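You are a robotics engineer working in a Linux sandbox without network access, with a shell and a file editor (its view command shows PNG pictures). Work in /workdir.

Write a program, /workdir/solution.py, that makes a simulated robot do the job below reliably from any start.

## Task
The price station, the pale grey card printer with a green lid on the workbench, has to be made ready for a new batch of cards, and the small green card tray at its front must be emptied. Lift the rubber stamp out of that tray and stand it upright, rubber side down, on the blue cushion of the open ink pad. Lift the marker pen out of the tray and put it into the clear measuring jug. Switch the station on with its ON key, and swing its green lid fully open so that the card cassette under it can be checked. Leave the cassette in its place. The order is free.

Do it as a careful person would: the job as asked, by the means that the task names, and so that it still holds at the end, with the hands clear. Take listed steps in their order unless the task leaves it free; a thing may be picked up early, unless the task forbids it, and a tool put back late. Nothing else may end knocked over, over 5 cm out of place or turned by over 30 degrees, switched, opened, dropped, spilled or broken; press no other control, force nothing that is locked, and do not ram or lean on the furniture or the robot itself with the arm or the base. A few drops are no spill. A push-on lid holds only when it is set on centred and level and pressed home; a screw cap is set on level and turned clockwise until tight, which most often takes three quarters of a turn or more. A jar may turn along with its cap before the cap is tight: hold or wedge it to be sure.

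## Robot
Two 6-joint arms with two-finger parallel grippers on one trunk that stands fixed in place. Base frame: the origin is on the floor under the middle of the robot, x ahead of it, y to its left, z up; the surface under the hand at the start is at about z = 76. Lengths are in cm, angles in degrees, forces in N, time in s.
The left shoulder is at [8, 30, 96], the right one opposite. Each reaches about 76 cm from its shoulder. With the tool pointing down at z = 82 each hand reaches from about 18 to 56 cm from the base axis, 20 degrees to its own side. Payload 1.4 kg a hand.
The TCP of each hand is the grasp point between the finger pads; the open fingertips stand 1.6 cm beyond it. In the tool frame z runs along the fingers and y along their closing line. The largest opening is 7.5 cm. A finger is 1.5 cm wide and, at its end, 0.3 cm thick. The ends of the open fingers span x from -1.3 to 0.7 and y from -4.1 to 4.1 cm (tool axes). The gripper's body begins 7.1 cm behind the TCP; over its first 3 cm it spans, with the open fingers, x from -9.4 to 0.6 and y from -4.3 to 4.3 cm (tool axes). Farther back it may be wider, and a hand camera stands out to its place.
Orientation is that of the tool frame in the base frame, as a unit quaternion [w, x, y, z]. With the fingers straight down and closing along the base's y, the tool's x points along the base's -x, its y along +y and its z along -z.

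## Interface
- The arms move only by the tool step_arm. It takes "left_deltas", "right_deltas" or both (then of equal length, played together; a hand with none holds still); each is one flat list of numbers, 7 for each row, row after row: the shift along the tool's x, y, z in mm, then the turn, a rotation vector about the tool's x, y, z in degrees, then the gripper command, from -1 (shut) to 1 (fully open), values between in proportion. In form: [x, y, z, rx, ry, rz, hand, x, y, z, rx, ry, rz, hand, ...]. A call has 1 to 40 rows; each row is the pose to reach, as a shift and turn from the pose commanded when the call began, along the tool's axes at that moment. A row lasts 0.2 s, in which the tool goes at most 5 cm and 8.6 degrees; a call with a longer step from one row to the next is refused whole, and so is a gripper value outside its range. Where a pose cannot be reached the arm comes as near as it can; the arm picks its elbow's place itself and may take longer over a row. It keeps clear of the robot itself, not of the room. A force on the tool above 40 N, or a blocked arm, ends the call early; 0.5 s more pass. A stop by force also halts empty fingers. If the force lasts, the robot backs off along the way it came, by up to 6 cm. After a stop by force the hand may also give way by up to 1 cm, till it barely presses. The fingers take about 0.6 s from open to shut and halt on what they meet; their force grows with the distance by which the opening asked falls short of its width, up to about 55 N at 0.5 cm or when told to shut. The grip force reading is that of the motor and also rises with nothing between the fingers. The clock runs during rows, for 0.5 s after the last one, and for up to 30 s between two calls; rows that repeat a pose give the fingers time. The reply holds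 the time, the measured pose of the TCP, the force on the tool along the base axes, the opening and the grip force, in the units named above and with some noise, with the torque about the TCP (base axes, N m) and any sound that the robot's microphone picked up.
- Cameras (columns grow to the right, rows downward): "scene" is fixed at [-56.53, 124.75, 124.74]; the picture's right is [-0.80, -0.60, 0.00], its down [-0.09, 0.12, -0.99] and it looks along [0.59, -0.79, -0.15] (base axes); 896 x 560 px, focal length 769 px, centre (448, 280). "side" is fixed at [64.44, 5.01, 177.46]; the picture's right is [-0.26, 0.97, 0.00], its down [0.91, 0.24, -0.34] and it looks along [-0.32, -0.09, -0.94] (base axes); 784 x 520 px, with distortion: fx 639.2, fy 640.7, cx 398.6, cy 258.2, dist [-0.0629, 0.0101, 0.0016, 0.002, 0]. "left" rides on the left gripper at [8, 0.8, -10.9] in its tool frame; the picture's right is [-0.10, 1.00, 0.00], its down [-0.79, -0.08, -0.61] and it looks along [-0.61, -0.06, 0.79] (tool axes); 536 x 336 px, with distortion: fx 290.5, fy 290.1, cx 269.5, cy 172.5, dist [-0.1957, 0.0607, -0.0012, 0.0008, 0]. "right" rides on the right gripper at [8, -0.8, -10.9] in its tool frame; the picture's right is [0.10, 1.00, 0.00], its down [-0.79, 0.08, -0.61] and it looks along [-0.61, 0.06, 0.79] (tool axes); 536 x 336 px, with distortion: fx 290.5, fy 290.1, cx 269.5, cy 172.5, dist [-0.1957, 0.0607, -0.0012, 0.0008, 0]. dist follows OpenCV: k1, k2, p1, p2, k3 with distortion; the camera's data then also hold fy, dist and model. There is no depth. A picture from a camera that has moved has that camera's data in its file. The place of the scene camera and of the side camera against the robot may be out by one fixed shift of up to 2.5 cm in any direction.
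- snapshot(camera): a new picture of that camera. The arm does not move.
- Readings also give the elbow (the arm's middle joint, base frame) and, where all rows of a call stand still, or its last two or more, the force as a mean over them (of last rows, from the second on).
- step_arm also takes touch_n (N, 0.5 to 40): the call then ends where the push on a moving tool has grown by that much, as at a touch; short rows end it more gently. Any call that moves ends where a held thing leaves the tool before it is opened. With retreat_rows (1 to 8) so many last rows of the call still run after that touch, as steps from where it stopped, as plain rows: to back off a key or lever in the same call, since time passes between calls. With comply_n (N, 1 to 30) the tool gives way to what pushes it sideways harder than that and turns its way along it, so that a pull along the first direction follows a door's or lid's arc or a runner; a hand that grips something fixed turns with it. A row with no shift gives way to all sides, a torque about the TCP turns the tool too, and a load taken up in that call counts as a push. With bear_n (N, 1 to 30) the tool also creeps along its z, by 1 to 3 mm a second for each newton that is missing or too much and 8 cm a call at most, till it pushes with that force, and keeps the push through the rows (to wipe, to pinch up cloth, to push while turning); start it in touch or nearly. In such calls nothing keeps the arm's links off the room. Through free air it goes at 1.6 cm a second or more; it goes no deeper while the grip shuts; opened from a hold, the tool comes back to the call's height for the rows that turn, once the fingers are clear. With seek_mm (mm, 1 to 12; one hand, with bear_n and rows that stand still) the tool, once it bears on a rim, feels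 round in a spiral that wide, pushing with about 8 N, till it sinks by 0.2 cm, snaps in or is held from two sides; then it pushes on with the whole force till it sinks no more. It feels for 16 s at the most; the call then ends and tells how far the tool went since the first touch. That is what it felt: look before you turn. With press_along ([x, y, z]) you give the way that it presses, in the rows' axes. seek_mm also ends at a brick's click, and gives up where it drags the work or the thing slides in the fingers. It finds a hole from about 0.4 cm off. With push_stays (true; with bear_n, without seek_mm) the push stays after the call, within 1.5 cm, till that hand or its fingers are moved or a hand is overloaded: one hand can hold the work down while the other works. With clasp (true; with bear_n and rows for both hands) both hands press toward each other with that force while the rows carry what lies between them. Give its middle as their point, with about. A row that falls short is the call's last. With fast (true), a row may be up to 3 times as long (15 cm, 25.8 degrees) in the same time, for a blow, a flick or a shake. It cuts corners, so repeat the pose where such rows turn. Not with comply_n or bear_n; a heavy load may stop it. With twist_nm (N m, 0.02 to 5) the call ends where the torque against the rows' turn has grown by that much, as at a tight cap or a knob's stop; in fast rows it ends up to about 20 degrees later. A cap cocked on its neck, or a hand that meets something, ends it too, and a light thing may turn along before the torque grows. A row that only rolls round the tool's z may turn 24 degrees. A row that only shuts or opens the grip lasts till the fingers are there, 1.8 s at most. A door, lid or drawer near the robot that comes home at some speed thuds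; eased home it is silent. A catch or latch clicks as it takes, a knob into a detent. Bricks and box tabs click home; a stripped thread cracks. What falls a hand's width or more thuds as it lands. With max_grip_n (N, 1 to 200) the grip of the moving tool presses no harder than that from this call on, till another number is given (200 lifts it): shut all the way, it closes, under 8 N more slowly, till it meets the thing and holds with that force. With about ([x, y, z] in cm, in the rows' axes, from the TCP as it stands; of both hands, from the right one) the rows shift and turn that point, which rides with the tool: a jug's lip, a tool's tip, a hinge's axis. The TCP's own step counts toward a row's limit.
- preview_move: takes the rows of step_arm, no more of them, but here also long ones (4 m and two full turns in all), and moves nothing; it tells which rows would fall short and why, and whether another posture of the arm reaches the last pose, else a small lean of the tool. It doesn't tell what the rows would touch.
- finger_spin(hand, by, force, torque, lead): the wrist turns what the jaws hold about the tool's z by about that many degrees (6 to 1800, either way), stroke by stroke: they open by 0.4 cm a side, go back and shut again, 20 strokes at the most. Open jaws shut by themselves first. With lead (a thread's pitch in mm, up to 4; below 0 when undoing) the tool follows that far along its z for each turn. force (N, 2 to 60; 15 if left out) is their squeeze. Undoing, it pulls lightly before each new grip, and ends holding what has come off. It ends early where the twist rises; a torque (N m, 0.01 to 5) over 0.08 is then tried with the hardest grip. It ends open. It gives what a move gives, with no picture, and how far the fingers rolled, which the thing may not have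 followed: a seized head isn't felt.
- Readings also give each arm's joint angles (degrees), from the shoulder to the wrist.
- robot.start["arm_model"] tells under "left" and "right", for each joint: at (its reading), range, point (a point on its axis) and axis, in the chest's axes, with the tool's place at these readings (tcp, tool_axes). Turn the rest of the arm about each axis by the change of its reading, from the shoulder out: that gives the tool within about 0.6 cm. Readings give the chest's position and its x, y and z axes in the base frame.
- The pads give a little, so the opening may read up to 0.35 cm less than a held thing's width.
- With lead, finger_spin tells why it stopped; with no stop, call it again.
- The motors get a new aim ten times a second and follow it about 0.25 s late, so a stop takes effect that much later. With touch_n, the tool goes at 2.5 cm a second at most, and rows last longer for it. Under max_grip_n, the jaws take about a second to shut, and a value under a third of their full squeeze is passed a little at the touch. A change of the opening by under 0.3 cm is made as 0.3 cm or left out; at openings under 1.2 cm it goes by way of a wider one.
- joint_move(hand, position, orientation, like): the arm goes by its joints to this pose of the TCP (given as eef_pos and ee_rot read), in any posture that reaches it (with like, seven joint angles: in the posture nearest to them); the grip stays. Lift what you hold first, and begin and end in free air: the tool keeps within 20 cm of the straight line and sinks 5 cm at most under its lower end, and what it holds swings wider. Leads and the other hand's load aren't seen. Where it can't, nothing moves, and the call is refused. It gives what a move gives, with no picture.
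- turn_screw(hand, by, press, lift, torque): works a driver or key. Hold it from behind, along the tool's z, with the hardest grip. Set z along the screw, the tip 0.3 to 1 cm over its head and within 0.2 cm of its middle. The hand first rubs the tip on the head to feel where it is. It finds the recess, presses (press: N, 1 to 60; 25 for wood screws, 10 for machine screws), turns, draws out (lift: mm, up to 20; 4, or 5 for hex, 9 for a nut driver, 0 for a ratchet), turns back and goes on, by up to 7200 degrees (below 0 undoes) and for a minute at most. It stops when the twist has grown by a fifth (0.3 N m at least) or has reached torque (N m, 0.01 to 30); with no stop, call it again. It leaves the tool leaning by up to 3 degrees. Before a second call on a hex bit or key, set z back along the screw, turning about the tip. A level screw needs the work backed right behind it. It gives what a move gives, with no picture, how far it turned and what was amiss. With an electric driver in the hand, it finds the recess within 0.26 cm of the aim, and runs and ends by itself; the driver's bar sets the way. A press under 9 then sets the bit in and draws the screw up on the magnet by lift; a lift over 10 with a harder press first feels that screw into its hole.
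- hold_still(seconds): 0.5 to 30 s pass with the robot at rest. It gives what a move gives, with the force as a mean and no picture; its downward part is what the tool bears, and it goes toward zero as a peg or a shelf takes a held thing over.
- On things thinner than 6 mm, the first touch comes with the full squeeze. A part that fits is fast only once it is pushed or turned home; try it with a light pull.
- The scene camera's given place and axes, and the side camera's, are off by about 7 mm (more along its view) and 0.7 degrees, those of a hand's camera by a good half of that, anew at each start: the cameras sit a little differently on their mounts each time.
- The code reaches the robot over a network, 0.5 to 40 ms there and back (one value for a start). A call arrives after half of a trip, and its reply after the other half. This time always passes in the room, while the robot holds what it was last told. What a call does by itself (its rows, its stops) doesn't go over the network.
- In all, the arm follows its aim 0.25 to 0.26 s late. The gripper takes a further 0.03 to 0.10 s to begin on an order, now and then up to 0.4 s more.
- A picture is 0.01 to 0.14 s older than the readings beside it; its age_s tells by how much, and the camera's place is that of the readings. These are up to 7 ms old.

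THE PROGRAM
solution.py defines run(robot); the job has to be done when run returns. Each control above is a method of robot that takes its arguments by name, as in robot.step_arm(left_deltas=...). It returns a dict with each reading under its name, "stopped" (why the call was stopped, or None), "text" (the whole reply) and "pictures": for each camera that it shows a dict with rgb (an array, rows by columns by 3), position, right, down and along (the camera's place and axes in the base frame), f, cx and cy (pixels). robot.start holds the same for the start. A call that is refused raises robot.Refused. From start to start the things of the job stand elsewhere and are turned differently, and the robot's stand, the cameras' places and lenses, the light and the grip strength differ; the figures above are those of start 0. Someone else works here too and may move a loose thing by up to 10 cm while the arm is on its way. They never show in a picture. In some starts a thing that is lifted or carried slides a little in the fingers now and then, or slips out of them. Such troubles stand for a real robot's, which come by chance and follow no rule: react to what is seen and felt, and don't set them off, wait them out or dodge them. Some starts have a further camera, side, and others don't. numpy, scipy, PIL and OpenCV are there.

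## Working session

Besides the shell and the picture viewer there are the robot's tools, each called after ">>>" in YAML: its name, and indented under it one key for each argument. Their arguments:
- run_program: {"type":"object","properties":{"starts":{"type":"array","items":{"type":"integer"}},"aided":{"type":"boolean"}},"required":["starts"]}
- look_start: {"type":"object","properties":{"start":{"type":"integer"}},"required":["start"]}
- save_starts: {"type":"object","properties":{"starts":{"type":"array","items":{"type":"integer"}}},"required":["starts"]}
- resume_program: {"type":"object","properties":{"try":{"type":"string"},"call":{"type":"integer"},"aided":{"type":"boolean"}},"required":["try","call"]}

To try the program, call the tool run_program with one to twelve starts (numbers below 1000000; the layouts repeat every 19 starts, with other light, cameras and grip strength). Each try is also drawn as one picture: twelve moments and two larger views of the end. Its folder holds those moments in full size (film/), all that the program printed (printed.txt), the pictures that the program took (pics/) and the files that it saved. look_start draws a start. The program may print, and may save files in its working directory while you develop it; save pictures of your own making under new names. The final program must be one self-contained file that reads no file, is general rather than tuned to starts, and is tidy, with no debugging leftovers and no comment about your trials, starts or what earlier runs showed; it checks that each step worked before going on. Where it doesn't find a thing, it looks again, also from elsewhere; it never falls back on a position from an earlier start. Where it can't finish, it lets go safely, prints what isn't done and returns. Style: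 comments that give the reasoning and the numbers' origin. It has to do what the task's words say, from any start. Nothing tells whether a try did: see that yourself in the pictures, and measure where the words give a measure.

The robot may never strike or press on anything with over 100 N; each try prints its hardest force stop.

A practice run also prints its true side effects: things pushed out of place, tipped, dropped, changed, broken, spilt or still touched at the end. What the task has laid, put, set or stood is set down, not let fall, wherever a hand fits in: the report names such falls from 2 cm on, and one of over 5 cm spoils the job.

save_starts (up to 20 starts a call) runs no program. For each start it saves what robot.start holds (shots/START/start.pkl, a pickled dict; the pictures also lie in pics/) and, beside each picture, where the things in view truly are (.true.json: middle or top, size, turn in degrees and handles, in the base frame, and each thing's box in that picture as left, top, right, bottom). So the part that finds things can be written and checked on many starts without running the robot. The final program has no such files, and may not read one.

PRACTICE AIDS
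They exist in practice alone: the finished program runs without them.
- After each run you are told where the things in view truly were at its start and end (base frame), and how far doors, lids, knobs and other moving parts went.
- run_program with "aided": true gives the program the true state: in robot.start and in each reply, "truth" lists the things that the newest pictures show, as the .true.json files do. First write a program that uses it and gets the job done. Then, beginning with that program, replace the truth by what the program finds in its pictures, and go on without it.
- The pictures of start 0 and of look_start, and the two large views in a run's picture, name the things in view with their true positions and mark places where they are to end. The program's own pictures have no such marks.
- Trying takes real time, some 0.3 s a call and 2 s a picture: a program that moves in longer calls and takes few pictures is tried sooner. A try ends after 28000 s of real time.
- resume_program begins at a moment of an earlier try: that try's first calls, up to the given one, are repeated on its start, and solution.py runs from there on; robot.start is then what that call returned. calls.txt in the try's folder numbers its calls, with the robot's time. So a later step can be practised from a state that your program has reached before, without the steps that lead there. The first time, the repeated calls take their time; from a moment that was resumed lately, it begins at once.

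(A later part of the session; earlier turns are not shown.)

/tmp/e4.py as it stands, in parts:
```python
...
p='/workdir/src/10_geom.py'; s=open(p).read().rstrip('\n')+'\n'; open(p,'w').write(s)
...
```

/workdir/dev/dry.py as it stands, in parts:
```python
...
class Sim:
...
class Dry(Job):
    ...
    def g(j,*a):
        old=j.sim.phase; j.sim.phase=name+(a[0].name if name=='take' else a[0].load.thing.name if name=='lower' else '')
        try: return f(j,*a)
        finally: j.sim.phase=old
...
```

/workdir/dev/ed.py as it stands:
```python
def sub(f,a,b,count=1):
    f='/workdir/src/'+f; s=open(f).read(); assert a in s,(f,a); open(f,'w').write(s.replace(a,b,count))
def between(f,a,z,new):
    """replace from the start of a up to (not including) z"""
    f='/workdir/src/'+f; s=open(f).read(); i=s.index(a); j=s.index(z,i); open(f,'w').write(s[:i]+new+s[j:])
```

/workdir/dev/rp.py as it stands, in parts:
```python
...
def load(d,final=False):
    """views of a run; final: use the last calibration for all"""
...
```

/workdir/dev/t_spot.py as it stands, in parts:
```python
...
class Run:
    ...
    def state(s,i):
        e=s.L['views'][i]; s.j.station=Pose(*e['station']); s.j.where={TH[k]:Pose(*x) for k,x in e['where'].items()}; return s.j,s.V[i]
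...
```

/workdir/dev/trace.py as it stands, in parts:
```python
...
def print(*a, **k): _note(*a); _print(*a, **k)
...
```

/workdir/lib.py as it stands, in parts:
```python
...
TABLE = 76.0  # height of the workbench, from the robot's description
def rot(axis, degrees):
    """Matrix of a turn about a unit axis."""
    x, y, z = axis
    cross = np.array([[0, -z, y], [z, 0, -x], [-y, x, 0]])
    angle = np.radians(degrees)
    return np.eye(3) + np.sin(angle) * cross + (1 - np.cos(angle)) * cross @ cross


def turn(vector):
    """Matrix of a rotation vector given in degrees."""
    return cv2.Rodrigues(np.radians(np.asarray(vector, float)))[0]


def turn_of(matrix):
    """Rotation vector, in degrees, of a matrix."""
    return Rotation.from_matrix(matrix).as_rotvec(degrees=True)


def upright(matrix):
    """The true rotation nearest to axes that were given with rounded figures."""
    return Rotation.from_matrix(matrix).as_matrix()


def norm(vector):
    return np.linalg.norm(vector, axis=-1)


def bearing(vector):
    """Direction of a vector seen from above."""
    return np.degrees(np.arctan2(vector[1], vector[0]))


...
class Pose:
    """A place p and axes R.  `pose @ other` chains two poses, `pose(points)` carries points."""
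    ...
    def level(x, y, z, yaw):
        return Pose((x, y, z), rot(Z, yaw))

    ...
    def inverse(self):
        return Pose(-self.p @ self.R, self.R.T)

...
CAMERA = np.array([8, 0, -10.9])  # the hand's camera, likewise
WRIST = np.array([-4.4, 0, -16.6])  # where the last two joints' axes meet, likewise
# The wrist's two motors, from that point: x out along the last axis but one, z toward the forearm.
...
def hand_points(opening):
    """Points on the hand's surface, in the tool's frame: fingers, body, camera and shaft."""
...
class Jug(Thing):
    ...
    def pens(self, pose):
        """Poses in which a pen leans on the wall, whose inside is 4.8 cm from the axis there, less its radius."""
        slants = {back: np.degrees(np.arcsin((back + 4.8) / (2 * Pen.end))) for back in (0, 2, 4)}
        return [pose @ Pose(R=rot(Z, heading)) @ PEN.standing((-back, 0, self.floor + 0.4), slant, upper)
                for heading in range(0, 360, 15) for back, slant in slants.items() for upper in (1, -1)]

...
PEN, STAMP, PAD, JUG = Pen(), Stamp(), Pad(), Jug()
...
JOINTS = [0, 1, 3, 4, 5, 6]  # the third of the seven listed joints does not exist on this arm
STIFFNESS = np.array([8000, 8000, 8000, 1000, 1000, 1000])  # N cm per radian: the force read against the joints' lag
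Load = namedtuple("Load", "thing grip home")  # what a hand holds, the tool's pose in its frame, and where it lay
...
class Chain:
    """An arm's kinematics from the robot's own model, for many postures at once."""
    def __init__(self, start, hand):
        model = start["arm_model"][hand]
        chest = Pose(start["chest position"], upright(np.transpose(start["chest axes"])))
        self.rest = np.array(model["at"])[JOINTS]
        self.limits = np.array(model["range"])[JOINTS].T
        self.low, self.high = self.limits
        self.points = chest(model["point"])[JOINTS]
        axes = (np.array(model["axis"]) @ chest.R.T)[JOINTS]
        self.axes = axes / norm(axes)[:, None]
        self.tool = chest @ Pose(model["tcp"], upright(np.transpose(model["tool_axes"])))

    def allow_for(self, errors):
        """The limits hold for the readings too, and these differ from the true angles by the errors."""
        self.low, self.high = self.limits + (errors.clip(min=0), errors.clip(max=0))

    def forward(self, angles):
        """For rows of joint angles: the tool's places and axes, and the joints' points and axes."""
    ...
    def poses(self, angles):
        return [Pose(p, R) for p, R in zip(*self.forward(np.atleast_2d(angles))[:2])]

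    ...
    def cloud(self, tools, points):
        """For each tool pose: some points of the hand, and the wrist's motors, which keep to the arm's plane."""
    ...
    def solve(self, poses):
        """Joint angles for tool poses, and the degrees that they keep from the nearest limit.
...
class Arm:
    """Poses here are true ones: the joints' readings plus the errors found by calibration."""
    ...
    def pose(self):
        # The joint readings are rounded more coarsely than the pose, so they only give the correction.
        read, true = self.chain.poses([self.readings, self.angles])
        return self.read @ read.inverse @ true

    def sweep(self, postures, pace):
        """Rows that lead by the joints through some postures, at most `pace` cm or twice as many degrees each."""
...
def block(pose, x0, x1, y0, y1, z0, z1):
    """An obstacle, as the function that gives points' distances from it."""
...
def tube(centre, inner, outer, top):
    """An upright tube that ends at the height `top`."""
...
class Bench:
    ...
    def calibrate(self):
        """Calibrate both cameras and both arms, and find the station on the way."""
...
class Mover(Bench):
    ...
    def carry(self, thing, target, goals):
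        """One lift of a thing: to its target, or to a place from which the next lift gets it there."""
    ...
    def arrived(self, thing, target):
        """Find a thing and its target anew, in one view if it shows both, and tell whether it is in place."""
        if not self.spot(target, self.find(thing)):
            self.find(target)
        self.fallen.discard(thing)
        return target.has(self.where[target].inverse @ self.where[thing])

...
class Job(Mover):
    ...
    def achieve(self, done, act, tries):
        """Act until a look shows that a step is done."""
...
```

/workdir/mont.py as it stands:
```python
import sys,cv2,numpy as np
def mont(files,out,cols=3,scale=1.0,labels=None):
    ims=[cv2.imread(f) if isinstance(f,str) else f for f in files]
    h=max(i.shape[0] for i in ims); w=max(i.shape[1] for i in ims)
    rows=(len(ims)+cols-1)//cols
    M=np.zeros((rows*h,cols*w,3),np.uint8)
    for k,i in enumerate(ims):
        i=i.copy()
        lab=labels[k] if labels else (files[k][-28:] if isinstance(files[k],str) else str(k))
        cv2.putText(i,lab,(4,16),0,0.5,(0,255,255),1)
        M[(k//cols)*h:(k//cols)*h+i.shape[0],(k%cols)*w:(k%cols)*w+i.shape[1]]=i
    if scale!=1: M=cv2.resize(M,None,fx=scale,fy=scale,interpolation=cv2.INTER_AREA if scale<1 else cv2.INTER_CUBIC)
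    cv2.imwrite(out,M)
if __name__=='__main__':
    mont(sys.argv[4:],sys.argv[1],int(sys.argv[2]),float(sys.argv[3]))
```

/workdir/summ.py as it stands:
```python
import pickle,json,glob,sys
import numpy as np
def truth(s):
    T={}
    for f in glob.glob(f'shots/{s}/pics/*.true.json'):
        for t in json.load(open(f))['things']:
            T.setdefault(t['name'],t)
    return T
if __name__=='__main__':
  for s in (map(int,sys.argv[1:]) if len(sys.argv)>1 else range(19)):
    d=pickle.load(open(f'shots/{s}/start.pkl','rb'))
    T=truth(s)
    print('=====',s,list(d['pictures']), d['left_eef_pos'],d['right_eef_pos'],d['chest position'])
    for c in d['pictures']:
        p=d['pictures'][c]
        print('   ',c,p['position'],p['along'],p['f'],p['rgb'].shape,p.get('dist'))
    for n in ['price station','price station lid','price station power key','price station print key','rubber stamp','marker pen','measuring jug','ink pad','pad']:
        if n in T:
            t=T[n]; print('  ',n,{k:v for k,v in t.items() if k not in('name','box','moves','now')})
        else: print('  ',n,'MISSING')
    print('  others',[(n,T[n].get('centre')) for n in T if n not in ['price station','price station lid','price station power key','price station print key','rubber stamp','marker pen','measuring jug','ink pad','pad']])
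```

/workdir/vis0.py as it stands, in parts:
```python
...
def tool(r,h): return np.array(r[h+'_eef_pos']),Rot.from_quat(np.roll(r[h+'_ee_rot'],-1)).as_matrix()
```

View /workdir/v/a.png

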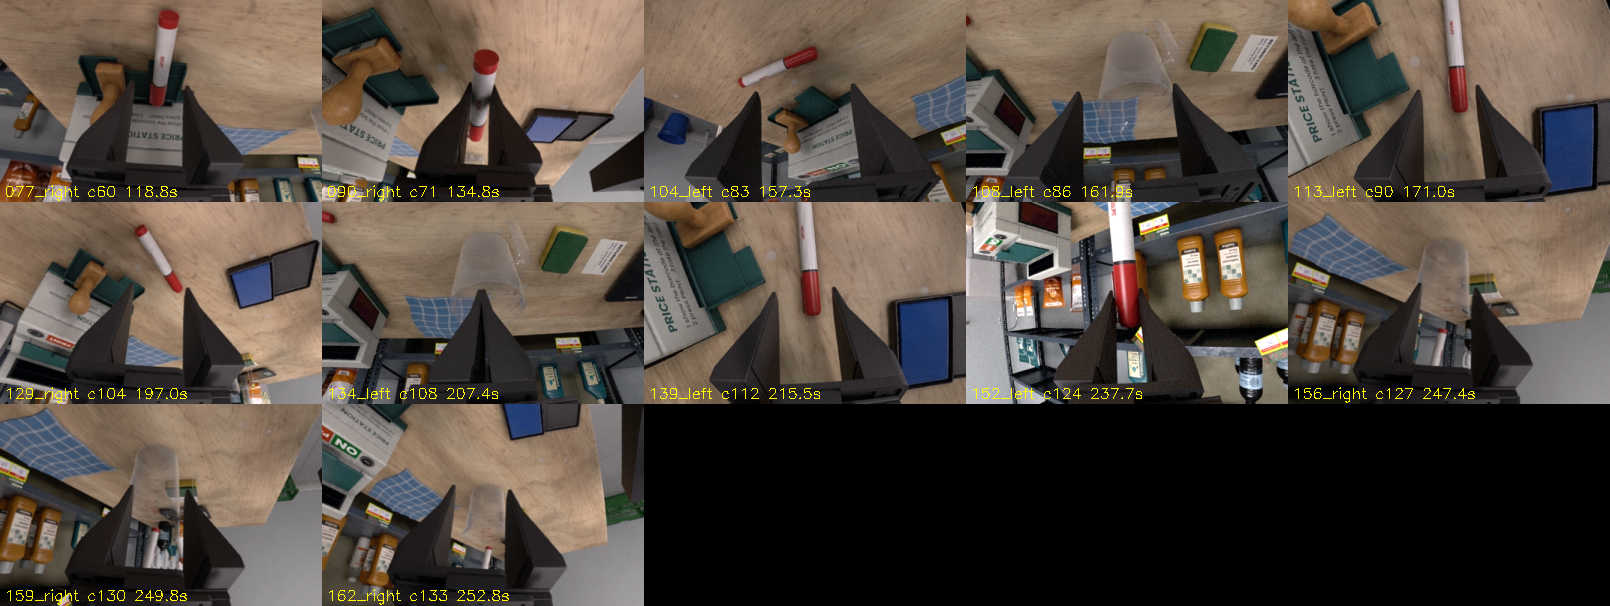

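```bash
cd /workdir/dev; cat > dry2.py <<'E'
# dry runs that begin with the stamp or the pen dropped somewhere
from dry import *
_w=Sim.watch
def watch(s,h,P,q):
    _w(s,h,P,q)
    if s.phase=='go':
        pts=hand_points(s.state[h+'_gripper_width'])
        if h in s.held: t,g=s.held[h]; pts=np.vstack([pts,g.inverse(t.corners)])
        c=s.ch[h].cloud([P],pts)[0]; d=c[:,2].min()-TABLE-1.5
        if d<s.low.get('floor',(2,))[0]: s.low['floor']=(d,h[0]+'@%.0f,%.0f,%.0f#%d'%(*P.p,c[:,2].argmin()))
        d=block(s.true[PAD]@s.case,-5.6,5.6,-7.2,7.2,-2,.8)(c).min()-1
        if d<s.low.get('gocase',(2,))[0]: s.low['gocase']=(d,h[0]+'@%.0f,%.0f,%.0f'%tuple(P.p))
Sim.watch=watch
_look=Dry.look
def look(j,arm,*a):
    c=j.sim.calls; v=_look(j,arm,*a)
    if c==j.sim.calls: j.log.append('STAY'+arm.hand[0])
    return v
Dry.look=look
def drop(r,g,t):
    K=r.S.p; case=block(r.true[PAD]@r.case,-5.6,5.6,-7.2,7.2,-2,9); jug=tube(r.true[JUG].p,-1,6.5,99); st=block(r.S,-10,18,-9.5,9.5,-9,30); hd=block(r.true[JUG],5.5,10,-1,1,-2,13.5)
    goal=r.true[PAD if t is STAMP else JUG].p
    for _ in range(999):
        u=g.uniform(); p=(1-u)*(K+(-9,0,0))+u*goal+np.r_[g.normal(0,6,2),0]; p[2]=TABLE
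        P=Pose.level(*p,g.uniform(-180,180))@t.rests[g.choice([1,1,2]) if t is STAMP else 0]; c=P(t.corners)
        if min(o(c).min() for o in(case,jug,st,hd))>0.3 and c[:,0].min()>K[0]-37 and c[:,1].min()>K[1]-15: return P
def one(a):
    n,seed=a; t0=time.process_time(); r=Sim(n,0); g=np.random.default_rng(seed*100+n); j=Dry(r); j.sim=r; j.log=[]; j.looks=0
    lib.print=lambda *a: j.log.append(a[0][15:])
    t=STAMP if seed%2 else PEN; j.calibrate(); j.hints={}
    for x in(STAMP,PAD,PEN,JUG): j.where[x]=r.true[x] if x is not JUG else Pose(r.true[x].p)
    if t is STAMP: r.true[PEN]=j.where[PEN]=JUG.pens(j.where[JUG])[0]
    P=r.true[t]=drop(r,g,t); del j.where[t]; j.hints[t]=P.p+np.r_[g.normal(0,5,2),0]; j.fallen.add(t); r.low={}; j.log=[]; und=''
    tg,goals=(PAD,j.stamp_goals) if t is STAMP else (JUG,j.pen_goals)
    try: j.achieve(lambda:j.arrived(t,tg),lambda:j.carry(t,tg,goals),8)
    except Unfinished as e: und=f'UNDONE {e}'
    return f"{n}/{seed} {t.name[-3:]}{P.p[0]:.0f},{P.p[1]:.0f} {' '.join(j.log[:8])} L{j.looks} {'SHORT%d'%r.short if r.short else ''} {und} | "+' '.join(f'{k} {d:.1f} {ph}' for k,(d,ph) in r.low.items() if d<(0.3 if k in('case','floor','gocase') else 0.8))+f' {time.process_time()-t0:.0f}s'
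if __name__=='__main__':
    from multiprocessing import Pool
    jobs=[(n,int(s)) for s in sys.argv[1].split(',') for n in (map(int,sys.argv[2:]) if sys.argv[2:] else range(19))]
    with Pool(2) as p:
        for l in p.imap(one,jobs): print(l,flush=True)
E
OMP_NUM_THREADS=1 timeout 570 python3 dry2.py 1,3 2>&1 | cut -c1-220
```

```text
0/1 amp41,2 ampl0.63>37,-3 ampr0.75>34,-9 ampl0.99 L14   |  22s
1/1 amp43,18 ampl0.39>46,15 ampr0.72 L12   |  13s
2/1 amp38,11 ampl0.93>40,12 ampl0.76>40,12 ampl0.99 L18   |  21s
3/1 amp40,-15 ampr0.24>40,-18 c0.23 ampl0.70>49,9 ampr0.95 L15   |  16s
4/1 amp40,24  L3  UNDONE no hand can get at the rubber stamp and take it where it belongs |  6s
5/1 amp46,14 ampr0.37>43,3 ampl0.99 L12   |  14s
6/1 amp36,-19 ampl0.68 L8 SHORT1  |  4s
7/1 amp26,10 ampl0.90 L8   |  3s
8/1 amp38,-11 ampr0.97 L10 SHORT4  |  4s
9/1 amp44,6 ampl1.00 L8   |  3s
10/1 amp39,-2 ampl1.00 L8   |  4s
11/1 amp34,-13 ampr0.83>34,-9 ampr0.75>28,-15 ampl0.99 L15   |  23s
12/1 amp40,-7 ampr0.93 L7   |  3s
13/1 amp53,43 ampl0.83 L9   |  3s
14/1 amp35,13 ampr0.99>34,9 ampr0.76>31,9 ampl0.99 L16   |  24s
15/1 amp25,3 ampl0.35>34,0 ampl0.99 L12   |  13s
16/1 amp44,-0 ampl0.57 L7   |  3s
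17/1 amp35,2 ampl0.90 L8   |  3s
18/1 amp24,1 ampr1.00 L8   |  4s
0/3 amp33,-8 ampl0.84>34,-9 ampl0.99 L10   |  15s
1/3 amp31,-10 ampl0.92>31,-9 ampl0.70 L11   |  13s
2/3 amp30,-0 ampl1.00>31,0 ampr0.75>28,3 c0.13 ampl0.99 L16   |  21s
3/3 amp40,-16 ampr0.63>28,-15 c0.19 ampl0.99 L11   |  11s
4/3 amp36,16 ampr0.65 L8   |  4s
5/3 amp36,-7 ampr0.98>34,-6 ampl0.99 L10   |  15s
6/3 amp35,-14 ampr0.96>31,6 ampl0.76>31,9 ampl0.99 L15   |  21s
7/3 amp42,12 ampl0.99>40,9 ampr0.75 L10   |  13s
8/3 amp40,1 ampr0.97 L8 SHORT4  |  4s
9/3 amp35,5 ampl0.57 L8   |  3s
10/3 amp41,9 ampl0.64>40,9 ampl0.85 L15   |  13s
11/3 amp40,-1 ampl0.92 L7   |  3s
12/3 amp41,-1 ampr0.95>34,15 ampl1.00 L10   |  13s
13/3 amp54,-7 ampl0.35 L8   | case 0.1 lowerrul@-22,56,7#36 10s
14/3 amp42,-3 ampl0.48 L9   |  3s
15/3 amp36,3 ampl0.91>37,-3 ampr0.80 L10   |  12s
16/3 amp39,11 ampl0.66 L8   |  3s
17/3 amp39,-10 ampr0.85 L7   |  3s
18/3 amp33,-1 ampr0.71>31,-9 ampl0.99 L10   |  13s
```

```bash
cd /workdir/dev; OMP_NUM_THREADS=1 timeout 575 python3 dry2.py 2,4,5 2>&1 | cut -c1-220
```

```text
0/2 pen43,-3 penr0.70>40,-3 penl0.72 L12   |  13s
1/2 pen49,20 penl0.40>49,15 penl0.72 L10   |  10s
2/2 pen43,-5 penl0.72 L8   |  4s
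3/2 pen58,4 penl0.31>40,-6 c0.33 penl0.72 L12   |  9s
4/2 pen41,-12 penl0.69>37,-9 penl0.72 L12   |  13s
5/2 pen68,22  L2  UNDONE no hand can get at the marker pen and take it where it belongs |  6s
6/2 pen40,-18 penr0.72 L8   |  5s
7/2 pen38,1 penl0.72 L8   |  4s
8/2 pen54,12 penl0.69>49,12 penl0.72 L11   |  9s
9/2 pen33,-13 penr0.50 L8   |  5s
10/2 pen58,5 penl0.39>49,3 penl0.72 L11   | handle 0.5 gol@0,23,9#17 9s
11/2 pen31,-13 penl0.69>28,-18 penl0.57 L12   |  15s
12/2 pen42,10 penl0.20 L7   |  9s
13/2 pen47,3 penl0.46>46,0 penl0.72 L11   |  14s
14/2 pen54,4 penl0.69>49,3 penl0.72 L11   |  11s
15/2 pen38,-0 penl0.70>40,0 penl0.72 L10   |  15s
16/2 pen51,2 penl0.69>49,3 penl0.72 L12   |  10s
17/2 pen41,5  L3  UNDONE no hand can get at the marker pen and take it where it belongs |  7s
18/2 pen42,0 penr-0.17>37,0 c0.20 penl0.72 L12   | jug 0.7 takemarr@-8,15,4#36 12s
0/4 pen58,8 penl-0.03 L7   | handle -0.2 gol@-1,16,12#19 8s
1/4 pen43,34 penl0.72 L8   |  4s
2/4 pen40,-15 penr0.70>37,-12 penl0.72 L11   |  15s
3/4 pen48,3 penl0.19>49,3 penl0.35 L12   | jug 0.8 lowermal@-13,35,13#31 15s
4/4 pen44,7 penl0.72 L8   |  4s
5/4 pen47,-4 penl0.72 L8   |  5s
6/4 pen58,13  L2  UNDONE no hand can get at the marker pen and take it where it belongs |  8s
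7/4 pen46,1 penl0.70>46,0 penl0.72 L11   |  11s
8/4 pen50,11 penl0.70>49,12 penl0.72 L12   |  10s
9/4 pen57,3  L2  UNDONE no hand can get at the marker pen and take it where it belongs |  7s
10/4 pen49,5 penl0.52>49,0 penl0.72 L11 SHORT1  |  11s
11/4 pen43,-4 penr0.52>40,-6 penl0.72 L12   | handle 0.8 takemarr@-9,11,2#37 13s
12/4 pen40,-4 penr0.67>37,12 penl0.72 L11   |  15s
13/4 pen43,-19 penr0.69>37,-15 penl0.72 L11 SHORT1  |  11s
14/4 pen45,7 penl0.70>46,6 penl0.72 L10   |  13s
15/4 pen60,1  L2  UNDONE no hand can get at the marker pen and take it where it belongs |  8s
16/4 pen58,3 penl0.35>49,3 penl0.72 L11   |  9s
17/4 pen47,27 penl0.45>46,33 penl0.72 L10   |  10s
18/4 pen42,3 penl-0.06>40,6 c0.17 penl0.72 L11   |  11s
0/5 amp32,-4 ampr1.00 L7   |  4s
1/5 amp38,11 ampl0.59>40,6 ampr0.73>34,-9 ampl0.99 L15   |  20s
2/5 amp33,-13 ampr1.00 L8   |  4s
3/5 amp29,-16 ampr1.00 L7   |  3s
4/5 amp43,3 ampl1.00>43,3 ampl0.76>43,6 ampl0.99 L16   |  20s
5/5 amp45,-6 ampl0.67 L7   |  4s
6/5 amp34,-17 ampr1.00 L7   |  3s
7/5 amp52,6 ampl0.98>43,3 ampl0.78 L12   |  13s
8/5 amp37,0 ampr0.97 L8 SHORT4  |  4s
9/5 amp42,-12 ampl0.36>31,-12 ampl0.99 L12 SHORT1  | jug -3.5 gol@-16,12,-3#-1 floor -13.3 l@32,-9,70#39 handle -1.4 gol@-12,16,0#-1 pen0 -2.7 gol@-12,16,0#-1 13s
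10/5 amp36,-1 ampl1.00>37,0 ampr0.75>37,-6 ampl0.99 L16   |  23s
11/5 amp38,-9 ampr1.00 L7   |  3s
12/5 amp31,-15 ampr0.95>40,6 ampr0.83 L10   |  14s
13/5 amp48,6 ampl0.93 L8   |  4s
14/5 amp32,18 ampl1.00 L8   |  3s
15/5 amp28,-2 ampl0.97>31,-9 ampl0.99 L14   |  16s
16/5 amp41,1 ampl1.00 L8   |  4s
17/5 amp31,-5 ampl0.98>31,-15 ampl0.75>28,-15 c0.13 ampl0.99 L14 SHORT1  |  20s
18/5 amp36,-7 ampl0.35 L7   |  14s
```

```bash
cd /workdir/dev; cat > t_95.py <<'E'
from dry2 import *
_s=Sim.step_arm
def step(s,**kw):
    h='left' if 'left_deltas' in kw else 'right'; sh=s.short; p0=np.array(s.state[h+'_eef_pos']); q0=np.array(s.state[h+'_joint angles'])[JOINTS]
    P0=Pose(p0,Rotation.from_quat(np.roll(s.state[h+'_ee_rot'],-1)).as_matrix())
    r=_s(s,**kw)
    if s.short>sh:
        rows=np.array(kw[h+'_deltas']).reshape(-1,7); Ps=[P0@Pose(x[:3]/10,turn(x[3:6])) for x in rows]; Q,m=s.ch[h].solve(Ps)
        print('call',s.calls,s.phase,h,'from',p0,q0)
        for P,q,mm,w in zip(Ps,Q,m,WANT[0][1:]): print('   ',P.p,q.round(0),'%.1f'%mm,'want',w.round(0))
    return r
Sim.step_arm=step
WANT=[0]
_f=Arm.follow
def fol(a,postures,pace=1.0,**o):
    WANT[0]=a.sweep([*postures,postures[-1]],pace); return _f(a,postures,pace,**o)
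Arm.follow=fol
print(one(tuple(map(int,sys.argv[1].split('/')))))
E
OMP_NUM_THREADS=1 python3 t_95.py 9/5 | cut -c1-170; python3 -c "
from rp import *
import pickle
s=pickle.load(open('/workdir/shots/0/start.pkl','rb')); print(Chain(s,'left').limits)"
```

```text
call 34 lowerrubber stamp left from [ 31.41 -11.59  84.71] [38.43 68.1  60.52 64.57 26.76 75.29]
    [ 31.41 -11.59  85.61] [38. 67. 61. 66. 27. 75.] 22.4 want [38. 67. 61. 66. 27. 75.]
    [ 31.41 -11.59  86.51] [38. 66. 60. 67. 27. 75.] 21.2 want [38. 66. 60. 67. 27. 75.]
    [ 31.41 -11.59  87.41] [38. 65. 60. 68. 27. 75.] 20.1 want [38. 65. 60. 68. 27. 75.]
    [ 31.41 -11.59  88.31] [38. 64. 60. 69. 27. 75.] 18.9 want [38. 64. 60. 69. 27. 75.]
    [ 31.8  -11.87  87.06] [ 38. 116.   4.  86.  26.  64.] -29.3 want [38. 67. 56. 70. 27. 74.]
    [ 32.12 -12.1   85.79] [ 38. 116.   4.  86.  26.  65.] -28.1 want [38. 71. 53. 71. 27. 74.]
    [ 32.37 -12.27  84.48] [ 38. 116.   4.  86.  26.  65.] -26.9 want [38. 74. 49. 72. 27. 73.]
    [ 32.56 -12.39  83.16] [ 38. 116.   4.  86.  26.  66.] -25.6 want [38. 78. 45. 74. 27. 72.]
    [ 32.67 -12.46  81.82] [ 38. 116.   4.  86.  27.  66.] -24.4 want [38. 81. 42. 75. 27. 71.]
    [ 32.72 -12.46  80.46] [ 38. 116.   4.  86.  27.  66.] -23.1 want [38. 84. 38. 76. 27. 70.]
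    [ 32.69 -12.41  79.1 ] [ 38. 108.   4.  86.  27.  68.] -14.7 want [38. 88. 34. 77. 27. 69.]
    [ 32.59 -12.31  77.74] [38. 91. 31. 78. 27. 68.] 10.1 want [38. 91. 31. 78. 27. 68.]
    [ 32.42 -12.14  76.38] [38. 94. 27. 79. 27. 67.] 9.0 want [38. 94. 27. 79. 27. 67.]
    [ 32.18 -11.92  75.04] [ 38. 105.   9.  86.  26.  66.] -10.6 want [38. 98. 23. 80. 26. 67.]
    [ 31.87 -11.65  73.71] [ 38. 106.   9.  86.  26.  66.] -10.2 want [ 38. 101.  20.  81.  26.  66.]
    [ 31.48 -11.32  72.4 ] [ 38. 107.  11.  85.  26.  65.] -0.9 want [ 38. 105.  16.  82.  26.  65.]
    [ 31.03 -10.93  71.12] [ 38. 109.  11.  84.  26.  64.] -1.1 want [ 38. 108.  12.  83.  26.  64.]
    [ 30.51 -10.49  69.86] [ 38. 111.   9.  84.  26.  63.] -3.3 want [ 38. 111.   9.  84.  26.  63.]
    [29.92 -9.99 68.65] [ 38. 115.   5.  85.  26.  62.] -6.7 want [ 38. 115.   5.  86.  26.  62.]
    [29.92 -9.99 68.65] [ 38. 115.   5.  85.  26.  62.] -6.7 want [ 38. 115.   5.  86.  26.  62.]
9/5 amp42,-12 ampl0.36>31,-12 ampl0.99 L12 SHORT1  | jug -3.5 gol@-16,12,-3#-1 floor -13.3 l@32,-9,70#39 handle -1.4 gol@-12,16,0#-1 pen0 -2.7 gol@-12,16,0#-1 12s
[[-148.  -88.    2.  -88.    2. -118.]
 [ 173.  118.  175.   88.  178.  118.]]
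```

```bash
cd /workdir/dev; cat > t_ik.py <<'E'
from rp import *
s=pickle.load(open('/workdir/shots/0/start.pkl','rb')); c=Chain(s,'left'); g=np.random.default_rng(0)
Q=g.uniform(c.low+4,c.high-4,(200000,6)); Q[:,2]=g.uniform(14,170,len(Q)); p,R,_,_=c.forward(Q)
ok=(p[:,0]>18)&(p[:,2]>77)&(p[:,2]<112)&(R[:,2,2]<0.2)&(abs(Q[:,0])<110); Q=Q[ok][:6000]; P=c.poses(Q); print(len(P))
t=time.process_time(); A,m=c.solve(P); print('time',time.process_time()-t)
bad=m<=-10; print('fail',bad.mean(),'other branch',(abs(A-Q).max(1)[~bad]>3).mean(), 'wild',(m<-13).mean())
true_room=np.minimum(Q-c.low,c.high-Q); true_room[:,2]-=10; tr=true_room.min(1)
for lo,hi in((0,6),(6,12),(12,20),(20,99)): k=(tr>=lo)&(tr<hi); print(lo,hi,k.sum(),'fail %.3f'%bad[k].mean(),'wild %.3f'%(m[k]<-13).mean())
i=np.flatnonzero(bad&(tr>12))[:8]; print(np.c_[Q[i],A[i],m[i]].round(0))
print(c.rest, c.axes, c.points)
E
python3 t_ik.py
```

```text
6000
time 0.2907775480000001
fail 0.03966666666666667 other branch 0.004685872960777508 wild 0.03283333333333333
0 6 786 fail 0.065 wild 0.050
6 12 1339 fail 0.067 wild 0.058
12 20 1294 fail 0.039 wild 0.029
20 99 2312 fail 0.006 wild 0.006
[[  64.   89.  148.   42.  155.  -74.  -40.  116.  173.  -86.  100.   97.  -60.]
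 [ -14.   64.   69.   76.   27.   98.  -15.  116.    4.   86.   28.   86.  -29.]
 [ -95.   93.  131.   64.   29.   51.    4.  116.  173.  -86.   75. -102.  -62.]
 [ 103.   58.  151.   75.  137.  -88.   60.  -86.  173.  -86.  166.   18.  -41.]
 [ -29.   80.   42.   14.  155. -101.  -28.  116.    4.   86.  157.  -93.  -41.]
 [ -71.   65.   49.  -25.   14.   78.  -71.  116.    4.   86.    6.   38.  -52.]
 [  87.   97.  144.   50.  160.  -27. -112.  116.  170.  -86.    4.   31.  -25.]
 [  39.  -71.  130.   73.  128.   42.   19.  -73.  131.   67.  112.   28.  -10.]]
[ 0.29 26.6  93.3  59.97 90.38 -0.24] [[ 0.    0.   -1.  ]
 [ 0.01  1.    0.  ]
 [ 0.01  1.    0.  ]
 [ 0.01  1.    0.  ]
 [ 1.   -0.01  0.  ]
 [-0.   -0.01  1.  ]] [[  5.99  30.01  91.91]
 [  7.99  30.    96.  ]
 [ 19.81  29.94 119.61]
 [ 44.04  29.81 112.59]
 [ 48.01  29.8  105.2 ]
 [ 44.06  29.84 101.66]]
```

```bash
cd /workdir/dev; cat > t_ik2.py <<'E'
from rp import *
s=pickle.load(open('/workdir/shots/0/start.pkl','rb')); c=Chain(s,'left'); g=np.random.default_rng(0)
Q=g.uniform(c.low+4,c.high-4,(200000,6)); Q[:,2]=g.uniform(14,170,len(Q)); p,R,_,_=c.forward(Q)
ok=(p[:,0]>18)&(p[:,2]>77)&(p[:,2]<112)&(R[:,2,2]<0.2)&(abs(Q[:,0])<110); Q=Q[ok][:6000]; P=c.poses(Q)
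def solve(self,poses,n=16,cap=30,damp=1,errdamp=0,active=False,wrist=False):
    places, axes = np.array([pose.p for pose in poses]), np.array([pose.R for pose in poses])
    angles = np.tile(self.rest, (len(poses), 1))
    w,w0=(places+axes@WRIST,self.tool(WRIST)) if wrist else (places,self.tool.p)
    angles[:, 0] += self.axes[0, 2] * (bearing((w - self.points[0]).T) - bearing(w0 - self.points[0]))
    for _ in range(n):
        p, R, points, ways = self.forward(angles)
        miss = np.hstack([places - p, 20 * np.radians(turn_of(axes @ R.transpose(0, 2, 1)))])
        slopes = np.concatenate([np.cross(ways, p[:, None] - points), 20 * ways], 2)
        D=(damp+errdamp*norm(miss)**2)[:,None,None]*np.eye(6) if errdamp>=0 else (damp-errdamp*norm(miss))[:,None,None]*np.eye(6)
        if active:
            gr=(slopes@miss[...,None])[...,0]; slopes=slopes*(angles!=(angles+gr).clip(self.low+2,self.high-2))[...,None]
        step = np.degrees(np.linalg.solve(slopes @ slopes.transpose(0, 2, 1) + D, slopes @ miss[..., None]))
        step = step[..., 0] / np.maximum(1, abs(step).max(1) / cap)
        angles = (angles + step).clip(self.low + 2, self.high - 2)
    return angles,norm(miss)
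# and unreachable poses: reachable ones shifted outward / up
U=[Pose(x.p+g.normal(0,4,3),turn(g.normal(0,8,3))@x.R) for x in P[:3000]]
for kw in [{},dict(active=True),dict(errdamp=.5,cap=999),dict(errdamp=.5,cap=999,active=True),dict(errdamp=.5,cap=999,active=True,wrist=True),dict(errdamp=.25,cap=999,active=True,wrist=True),dict(errdamp=1,cap=999,active=True,wrist=True),dict(errdamp=.5,cap=999,active=True,wrist=True,damp=.3),dict(errdamp=-5,cap=999,active=True,wrist=True,damp=.1),dict(errdamp=-10,cap=999,active=True,wrist=True,damp=.1),dict(errdamp=-10,cap=999,wrist=True,damp=.1),dict(errdamp=-10,cap=999,active=True,damp=.1),dict(errdamp=-20,cap=999,active=True,wrist=True,damp=.1)]:
    A,m=solve(c,P,**kw); B,u=solve(c,U,**kw)
    print(kw,'fail %.4f wild %.4f branch %.4f'%((m>.05).mean(),(m>3).mean(),(abs(A-Q).max(1)[m<.05]>3).mean()),'| unreach %.3f'%(u>.05).mean(),'miss pct',np.percentile(u[u>.05],[50,90,99,100]).round(1))
E
python3 t_ik2.py
```

```text
{} fail 0.0397 wild 0.0328 branch 0.0047 | unreach 0.286 miss pct [ 4.9 23.1 47.7 61.1]
{'active': True} fail 0.0360 wild 0.0160 branch 0.0076 | unreach 0.281 miss pct [ 2.2  6.2 15.2 22.2]
{'errdamp': 0.5, 'cap': 999} fail 0.0252 wild 0.0193 branch 0.0026 | unreach 0.282 miss pct [ 3.7  9.  20.4 26.4]
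{'errdamp': 0.5, 'cap': 999, 'active': True} fail 0.0225 wild 0.0135 branch 0.0036 | unreach 0.279 miss pct [ 2.1  5.7 13.  21.7]
{'errdamp': 0.5, 'cap': 999, 'active': True, 'wrist': True} fail 0.0125 wild 0.0065 branch 0.0030 | unreach 0.275 miss pct [ 2.   5.5 18.3 23.9]
{'errdamp': 0.25, 'cap': 999, 'active': True, 'wrist': True} fail 0.0125 wild 0.0065 branch 0.0027 | unreach 0.275 miss pct [ 2.   5.9 17.6 23.9]
{'errdamp': 1, 'cap': 999, 'active': True, 'wrist': True} fail 0.0168 wild 0.0067 branch 0.0029 | unreach 0.277 miss pct [ 2.   5.7 18.6 23.9]
{'errdamp': 0.5, 'cap': 999, 'active': True, 'wrist': True, 'damp': 0.3} fail 0.0115 wild 0.0067 branch 0.0022 | unreach 0.274 miss pct [ 2.1  5.5 18.3 23.9]
{'errdamp': -5, 'cap': 999, 'active': True, 'wrist': True, 'damp': 0.1} fail 0.0182 wild 0.0065 branch 0.0036 | unreach 0.277 miss pct [ 2.   5.5 17.5 23.9]
{'errdamp': -10, 'cap': 999, 'active': True, 'wrist': True, 'damp': 0.1} fail 0.0507 wild 0.0080 branch 0.0028 | unreach 0.291 miss pct [ 2.   5.6 17.6 23.9]
{'errdamp': -10, 'cap': 999, 'wrist': True, 'damp': 0.1} fail 0.0515 wild 0.0100 branch 0.0023 | unreach 0.292 miss pct [ 2.8  7.4 22.5 37.6]
{'errdamp': -10, 'cap': 999, 'active': True, 'damp': 0.1} fail 0.0608 wild 0.0163 branch 0.0030 | unreach 0.297 miss pct [ 2.   5.7 12.9 21.7]
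{'errdamp': -20, 'cap': 999, 'active': True, 'wrist': True, 'damp': 0.1} fail 0.1590 wild 0.0183 branch 0.0038 | unreach 0.339 miss pct [ 2.   5.7 17.5 23.9]
```

```bash
cd /workdir/dev; python3 - <<'E'
from ed import *
between('30_arm.py','    def solve(self, poses):','class Arm:','''    def roughly(self, places, axes):
        """Joint angles for tool poses, as if the model's arm pointed exactly ahead and its tool exactly down.

        The first joint aims the arm's plane at the wrist, the next three bend in it, the last two turn the hand.
        """
        wrist = places + axes @ WRIST - self.points[0]
        swing = bearing(wrist.T)
        pitch, side, roll = Rotation.from_matrix(rot(Z, -swing[:, None, None]) @ axes @ self.tool.R.T).as_euler("YXZ").T
        # In that plane the links are complex numbers, so that a bend is a product.
        plinth, upper, fore, hand = np.diff([*self.points[:4], self.tool(WRIST)], axis=0) @ (1, 0, -1j)
        span = norm(wrist[:, :2]) - 1j * wrist[:, 2] - plinth - hand * np.exp(1j * pitch)
        cosine = (abs(span) ** 2 - abs(upper) ** 2 - abs(fore) ** 2) / (2 * abs(upper * fore))
        elbow = np.arccos(cosine.clip(-1, 1)) - np.angle(fore / upper)
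        shoulder = np.angle(span / (upper + fore * np.exp(1j * elbow)))
        turns = np.column_stack([swing, *np.degrees([shoulder, elbow, pitch - shoulder - elbow, side, roll])])
        return self.rest + turns * (self.axes * (Z, Y, Y, Y, X, Z)).sum(1)

    def solve(self, poses):
        """Joint angles for tool poses, and the degrees that they keep from the nearest limit.

        A pose out of reach gets a negative figure that grows with the miss.
        """
        places, axes = np.array([pose.p for pose in poses]), np.array([pose.R for pose in poses])
        rough = self.roughly(places, axes)
        angles = rough + (rough - self.roughly(*self.forward(rough)[:2]))  # the way there and back shows the error
        angles = angles.clip(self.low + 2, self.high - 2)  # a soft joint's aim leads it by 2 degrees
        miss = norm(self.forward(angles)[0] - places)
        room = np.minimum(angles - self.low, self.high - angles)
        room[:, 2] -= 10  # a nearly straight elbow has little reach left to correct with
        return angles, np.where(miss < 0.05, room.min(1), -10 - miss)


''')
E
cd ..; cat src/*.py > lib.py; cd dev; cat > t_ik3.py <<'E'
from rp import *
import importlib.util
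spec=importlib.util.spec_from_file_location('old','/workdir/solution_final_a.py'); old=importlib.util.module_from_spec(spec); spec.loader.exec_module(old)
starts=[pickle.load(open(f,'rb')) for f in sorted(glob.glob('/workdir/shots/*/start.pkl'))]+[pickle.load(open(f,'rb'))['start'] for f in sorted(glob.glob('/workdir/runs/02[6-9]*/log.pkl'))]
g=np.random.default_rng(0); rests=[]; out=[]
for s in starts:
    for h in('left','right'):
        c=Chain(s,h); rests.append(c.rest)
        Q=g.uniform(c.low+4,c.high-4,(20000,6)); Q[:,2]=g.uniform(16,170,len(Q)); p,R,_,_=c.forward(Q); w=p+R@WRIST-c.points[0]
        ok=(p[:,0]>18)&(p[:,2]>77)&(p[:,2]<112)&(R[:,2,2]<0.2)&(abs(Q[:,0])<110)&(np.cos(np.radians(bearing(w.T)-c.axes[0,2]*Q[:,0]))>0)&(norm(w[:,:2])>5); Q=Q[ok][:500]; P=c.poses(Q)
        A,m=c.solve(P); p,R,_,_=c.forward(A); e=norm(p-[x.p for x in P]); r=norm(turn_of(R@np.array([x.R.T for x in P])))
        out.append(np.c_[Q,m,e,r,abs(A-Q).max(1)])
O=np.vstack(out); print(len(starts),len(O),'rest range',np.min(rests,0),np.max(rests,0))
print('fail',(O[:,6]<-9).mean()); np.set_printoptions(precision=4)
for k,n in((7,'pos'),(8,'rot'),(9,'joint')): print(n,np.percentile(O[:,k],[50,90,99,99.9,100]))
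np.set_printoptions(precision=2); print(O[np.argsort(-O[:,7])[:10]])
t=time.process_time(); c.solve(P*10); t1=time.process_time(); old.Chain(s,h).solve(P*10); print(t1-t,time.process_time()-t1)
U=[Pose(x.p+g.normal(0,2,3),turn(g.normal(0,3,3))@x.R) for x in P*4]; B,u=c.solve(U); p,R,_,_=c.forward(B); k=u<-9
print('unreach',k.mean(),np.percentile(-10-u[k],[50,90,99,100]))
E
python3 t_ik3.py
```

```text
66 66000 rest range [-0.45  7.8  92.15 53.44 89.53 -0.41] [  0.36  26.91 118.31  62.41  90.64   0.28]
fail 0.01890909090909091
pos [0.0017 0.0129 0.0742 0.231  1.1854]
rot [0.0044 0.0236 0.0865 0.1743 1.4735]
joint [ 0.0074  0.1028  1.3589  6.3267 14.2584]
[[ -17.59   67.52   39.22   18.04    6.28 -109.31  -11.19    1.19    0.09   10.23]
 [  50.53   59.31   22.54   82.98   82.91  110.66  -10.75    0.75    1.47    8.77]
 [  29.91   68.36   32.34  -77.05    7.85   81.54  -10.69    0.69    0.04    8.13]
 [ -32.27   86.99   24.39   82.13  168.     99.19  -10.62    0.62    1.3    10.62]
 [   0.52   99.95   34.37  -77.8   171.57  -14.82  -10.57    0.57    0.08    5.84]
 [ -15.32   62.77   35.16   33.06    8.32  -74.93  -10.53    0.53    0.07    6.22]
 [ -82.42   69.11   40.37   65.69    6.94 -100.14  -10.49    0.49    0.08    5.24]
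 [   7.99   84.34   30.7    44.97  173.88   93.64  -10.47    0.47    0.03    5.58]
 [ -52.42   77.08   30.78  -62.32  171.58    8.89  -10.46    0.46    0.05    5.65]
 [ -34.6    84.21   28.01  -53.89    6.7   -47.13  -10.44    0.44    0.11   14.26]]
0.024724489999999655 0.2370898980000007
unreach 0.1395 [ 1.2   3.98 11.73 20.82]
```

```bash
cd /workdir/dev; python3 - <<'E'
from rp import *
np.set_printoptions(precision=4)
for f in ['/workdir/shots/0/start.pkl','/workdir/shots/7/start.pkl','/workdir/shots/12/start.pkl']:
    s=pickle.load(open(f,'rb'))
    for h in('left','right'):
        c=Chain(s,h); p,R,pts,ax=(x[0] for x in c.forward(np.array([[0,30,90,60,90,0.]])))
        w=pts[5]+ax[5]*((pts[4]-pts[5])@ax[5])
        print(h,c.rest,'\n',ax.ravel(),'\n',R.ravel(),'\n y',pts[:,1],p[1],'wrist',Pose(p,R).inverse(w),w-pts[4], s['chest axes'])
print(s['arm_model']['left'])
E
```

```text
left [ 0.29 26.6  93.3  59.97 90.38 -0.24] 
 [ 0.      0.     -1.      0.      1.      0.      0.      1.      0.      0.      1.     -0.      1.     -0.     -0.0001  0.0001  0.      1.    ] 
 [-1.      0.0001 -0.0001  0.0001  1.     -0.      0.0001 -0.     -1.    ] 
 y [30.01   30.0101 30.0099 30.0025 30.0126 30.0092] 30.01178636879129 wrist [ -4.3996  -0.0028 -16.6323] [-3.9578 -0.0033  0.0004] [[1.0, 0.0, 0.0], [0.0, 1.0, 0.0], [0.0, 0.0, 1.0]]
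right [ 0.29 26.84 93.26 59.8  90.25 -0.35] 
 [ 0.      0.      1.     -0.      1.      0.     -0.      1.      0.     -0.      1.      0.     -1.     -0.     -0.0001  0.      0.0001 -1.    ] 
 [-1.     -0.      0.0001 -0.      1.      0.     -0.0001  0.     -1.    ] 
 y [-29.99   -29.9901 -29.9904 -29.9829 -29.983  -29.9876] -29.991452020643504 wrist [ -4.3943   0.0038 -16.6354] [-3.9564 -0.0048 -0.0001] [[1.0, 0.0, 0.0], [0.0, 1.0, 0.0], [0.0, 0.0, 1.0]]
left [ 0.18 26.71 93.21 59.66 89.64 -0.25] 
 [ 0.      0.     -1.      0.0001  1.      0.      0.0001  1.      0.      0.0001  1.      0.      1.     -0.0001 -0.      0.      0.0001  1.    ] 
 [-1.      0.     -0.      0.      1.     -0.0001  0.     -0.0001 -1.    ] 
 y [30.     29.9963 29.9935 29.9996 30.0022 30.002 ] 30.001646112866094 wrist [ -4.3955  -0.0004 -16.6296] [-3.9559  0.0002  0.    ] [[1.0, 0.0, 0.0], [0.0, 1.0, 0.0], [0.0, 0.0, 1.0]]
right [-0.2  26.76 93.3  59.74 90.31 -0.25] 
 [ 0.      0.      1.      0.      1.      0.      0.      1.     -0.      0.      1.     -0.     -1.      0.      0.0001 -0.0001  0.     -1.    ] 
 [-1.      0.     -0.0001  0.      1.      0.      0.0001  0.     -1.    ] 
 y [-30.     -29.993  -30.0015 -29.997  -30.0032 -29.9978] -30.0029878650825 wrist [ -4.3946   0.0055 -16.6219] [-3.9521  0.0052  0.0003] [[1.0, 0.0, 0.0], [0.0, 1.0, 0.0], [0.0, 0.0, 1.0]]
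left [ 0.29 26.72 93.18 60.75 90.29 -0.31] 
 [ 0.      0.     -1.      0.      1.      0.      0.      1.     -0.      0.      1.     -0.      1.     -0.     -0.0001  0.0001 -0.0001  1.    ] 
 [-1.      0.     -0.0001  0.      1.      0.0001  0.0001  0.0001 -1.    ] 
 y [29.99   29.9901 29.9902 29.9828 29.9923 29.9843] 29.991230972696403 wrist [ -4.3909  -0.0055 -16.6268] [-3.9501 -0.0083  0.0003] [[1.0, 0.0, 0.0], [0.0, 1.0, 0.0], [0.0, 0.0, 1.0]]
right [ 0.28 26.82 93.23 59.49 90.44 -0.3 ] 
 [ 0.      0.      1.     -0.      1.      0.     -0.      1.     -0.     -0.      1.     -0.     -1.     -0.     -0.0001  0.     -0.0001 -1.    ] 
 [-1.      0.      0.      0.      1.     -0.0001 -0.     -0.0001 -1.    ] 
 y [-30.01   -30.0098 -30.008  -30.0063 -30.0159 -30.0096] -30.01499422963538 wrist [ -4.3964   0.0046 -16.634 ] [-3.9487  0.0065 -0.0001] [[1.0, 0.0, 0.0], [0.0, 1.0, 0.0], [0.0, 0.0, 1.0]]
{'at': [0.29, 26.72, 0.0, 93.18, 60.75, 90.29, -0.31], 'range': [[-148.0, 173.0], [-88.0, 118.0], [0.0, 0.0], [2.0, 175.0], [-88.0, 88.0], [2.0, 178.0], [-118.0, 118.0]], 'point': [[6.0, 30.0, -4.09], [8.0, 29.99, 0.0], [8.0, 29.99, 0.0], [19.87, 29.93, 23.58], [44.1, 29.8, 16.57], [47.96, 29.79, 9.12], [43.97, 29.82, 5.64]], 'axis': [[0.0, 0.0, -1.0], [0.0051, 1.0, 0.0], [0.0, 0.0, 0.0], [0.0051, 1.0, 0.0], [0.0051, 1.0, 0.0], [0.9999, -0.0051, -0.0114], [0.0114, -0.0052, 0.9999]], 'slides': [False, False, False, False, False, False, False], 'tcp': [39.43, 29.94, -7.41], 'tool_axes': [[-0.9999, 0.0105, 0.0115], [0.0106, 0.9999, 0.0051], [-0.0114, 0.0052, -0.9999]]}
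```

```bash
cd /workdir/dev; python3 - <<'E'
from ed import *
between('30_arm.py','    def roughly(self','class Arm:','''    def solve(self, poses):
        """Joint angles for tool poses, and the degrees that they keep from the nearest limit.

        The first joint aims the arm's plane at the wrist, the next three bend in it, the last two turn the hand.
        A pose out of reach gets a negative figure that grows with the miss.
        """
        places, axes = np.array([pose.p for pose in poses]), np.array([pose.R for pose in poses])
        wrist = places + axes @ WRIST - self.points[0]
        swing = bearing(wrist.T)
        in_plane = Rotation.from_matrix(rot(Z, -swing[:, None, None]) @ axes @ self.tool.R.T)
        pitch, side, roll = in_plane.as_euler("YXZ").T
        # The links are taken as complex numbers in that plane, so that a bend is a product.
        plinth, upper, fore, hand = np.diff([*self.points[:4], self.tool(WRIST)], axis=0) @ (1, 0, -1j)
        span = norm(wrist[:, :2]) - 1j * wrist[:, 2] - plinth - hand * np.exp(1j * pitch)
        cosine = (abs(span) ** 2 - abs(upper) ** 2 - abs(fore) ** 2) / (2 * abs(upper * fore))
        elbow = np.arccos(cosine.clip(-1, 1)) - np.angle(fore / upper)
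        shoulder = np.angle(span / (upper + fore * np.exp(1j * elbow)))
        turns = np.column_stack([swing, *np.degrees([shoulder, elbow, pitch - shoulder - elbow, side, roll])])
        angles = SQUARE + turns * (self.axes * (Z, Y, Y, Y, X, Z)).sum(1)
        angles = angles.clip(self.low + 2, self.high - 2)  # a soft joint's aim leads it by 2 degrees
        miss = norm(self.forward(angles)[0] - places)
        room = np.minimum(angles - self.low, self.high - angles)
        room[:, 2] -= 10  # a nearly straight elbow has little reach left to correct with
        return angles, np.where(miss < 0.1, room.min(1), -10 - miss)


''')
sub('30_arm.py','''        self.tool = chest @ Pose(model["tcp"], upright(np.transpose(model["tool_axes"])))
''','''        self.tool = chest @ Pose(model["tcp"], upright(np.transpose(model["tool_axes"])))
        # The model is given for the posture at the start, and is restated here for the square one.
        p, R, self.points, self.axes = (rows[0] for rows in self.forward(SQUARE[None]))
        self.rest, self.tool = SQUARE, Pose(p, R)
''')
sub('30_arm.py','''STIFFNESS =''','''SQUARE = np.array([0, 30, 90, 60, 90, 0])  # the posture with the arm straight ahead and the tool straight down
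STIFFNESS =''')
sub('25_shapes.py','WRIST = np.array([-4.4, 0, -16.6])','WRIST = np.array([-4.4, 0, -16.63])')
E
cd ..; cat src/*.py > lib.py; cd dev; sed -i 's/c=Chain(s,h); rests.append(c.rest)/c=Chain(s,h); rests.append(np.ravel(s["chest axes"]))/' t_ik3.py; python3 t_ik3.py
```

```text
66 66000 rest range [1. 0. 0. 0. 1. 0. 0. 0. 1.] [1. 0. 0. 0. 1. 0. 0. 0. 1.]
fail 0.0
pos [0.0067 0.0128 0.0183 0.0214 0.0238]
rot [0.006  0.0116 0.0186 0.0236 0.0278]
joint [0.0188 0.0612 0.2306 0.6092 1.5434]
[[  21.86   62.32   36.82   -7.82   16.03   88.87   14.04    0.02    0.01    0.14]
 [  95.01   61.75   54.14  -31.97  168.01 -109.18    8.86    0.02    0.01    0.14]
 [  32.47   50.93   97.8   -60.13    6.01  108.03    4.03    0.02    0.01    0.09]
 [  52.05   79.95   77.77  -82.4   157.83 -113.16    4.85    0.02    0.01    0.08]
 [  -3.56   50.71   76.41  -49.4    23.48   87.62   21.49    0.02    0.01    0.06]
 [ -23.65   68.72   85.13  -78.29   36.04   93.86    9.68    0.02    0.01    0.05]
 [ -72.44   76.71   16.32   15.62   52.55  101.6     4.52    0.02    0.01    0.2 ]
 [  28.15   68.58   81.18  -76.74   14.57   87.5    11.21    0.02    0.01    0.06]
 [  30.23   69.08   40.28   22.37   22.71  107.17   10.79    0.02    0.01    0.04]
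 [  19.47   95.31   19.21   15.11    6.31  106.22    4.31    0.02    0.01    0.65]]
0.015147553999999452 0.2597111630000004
unreach 0.1425 [ 1.35  4.19 11.5  19.81]
```

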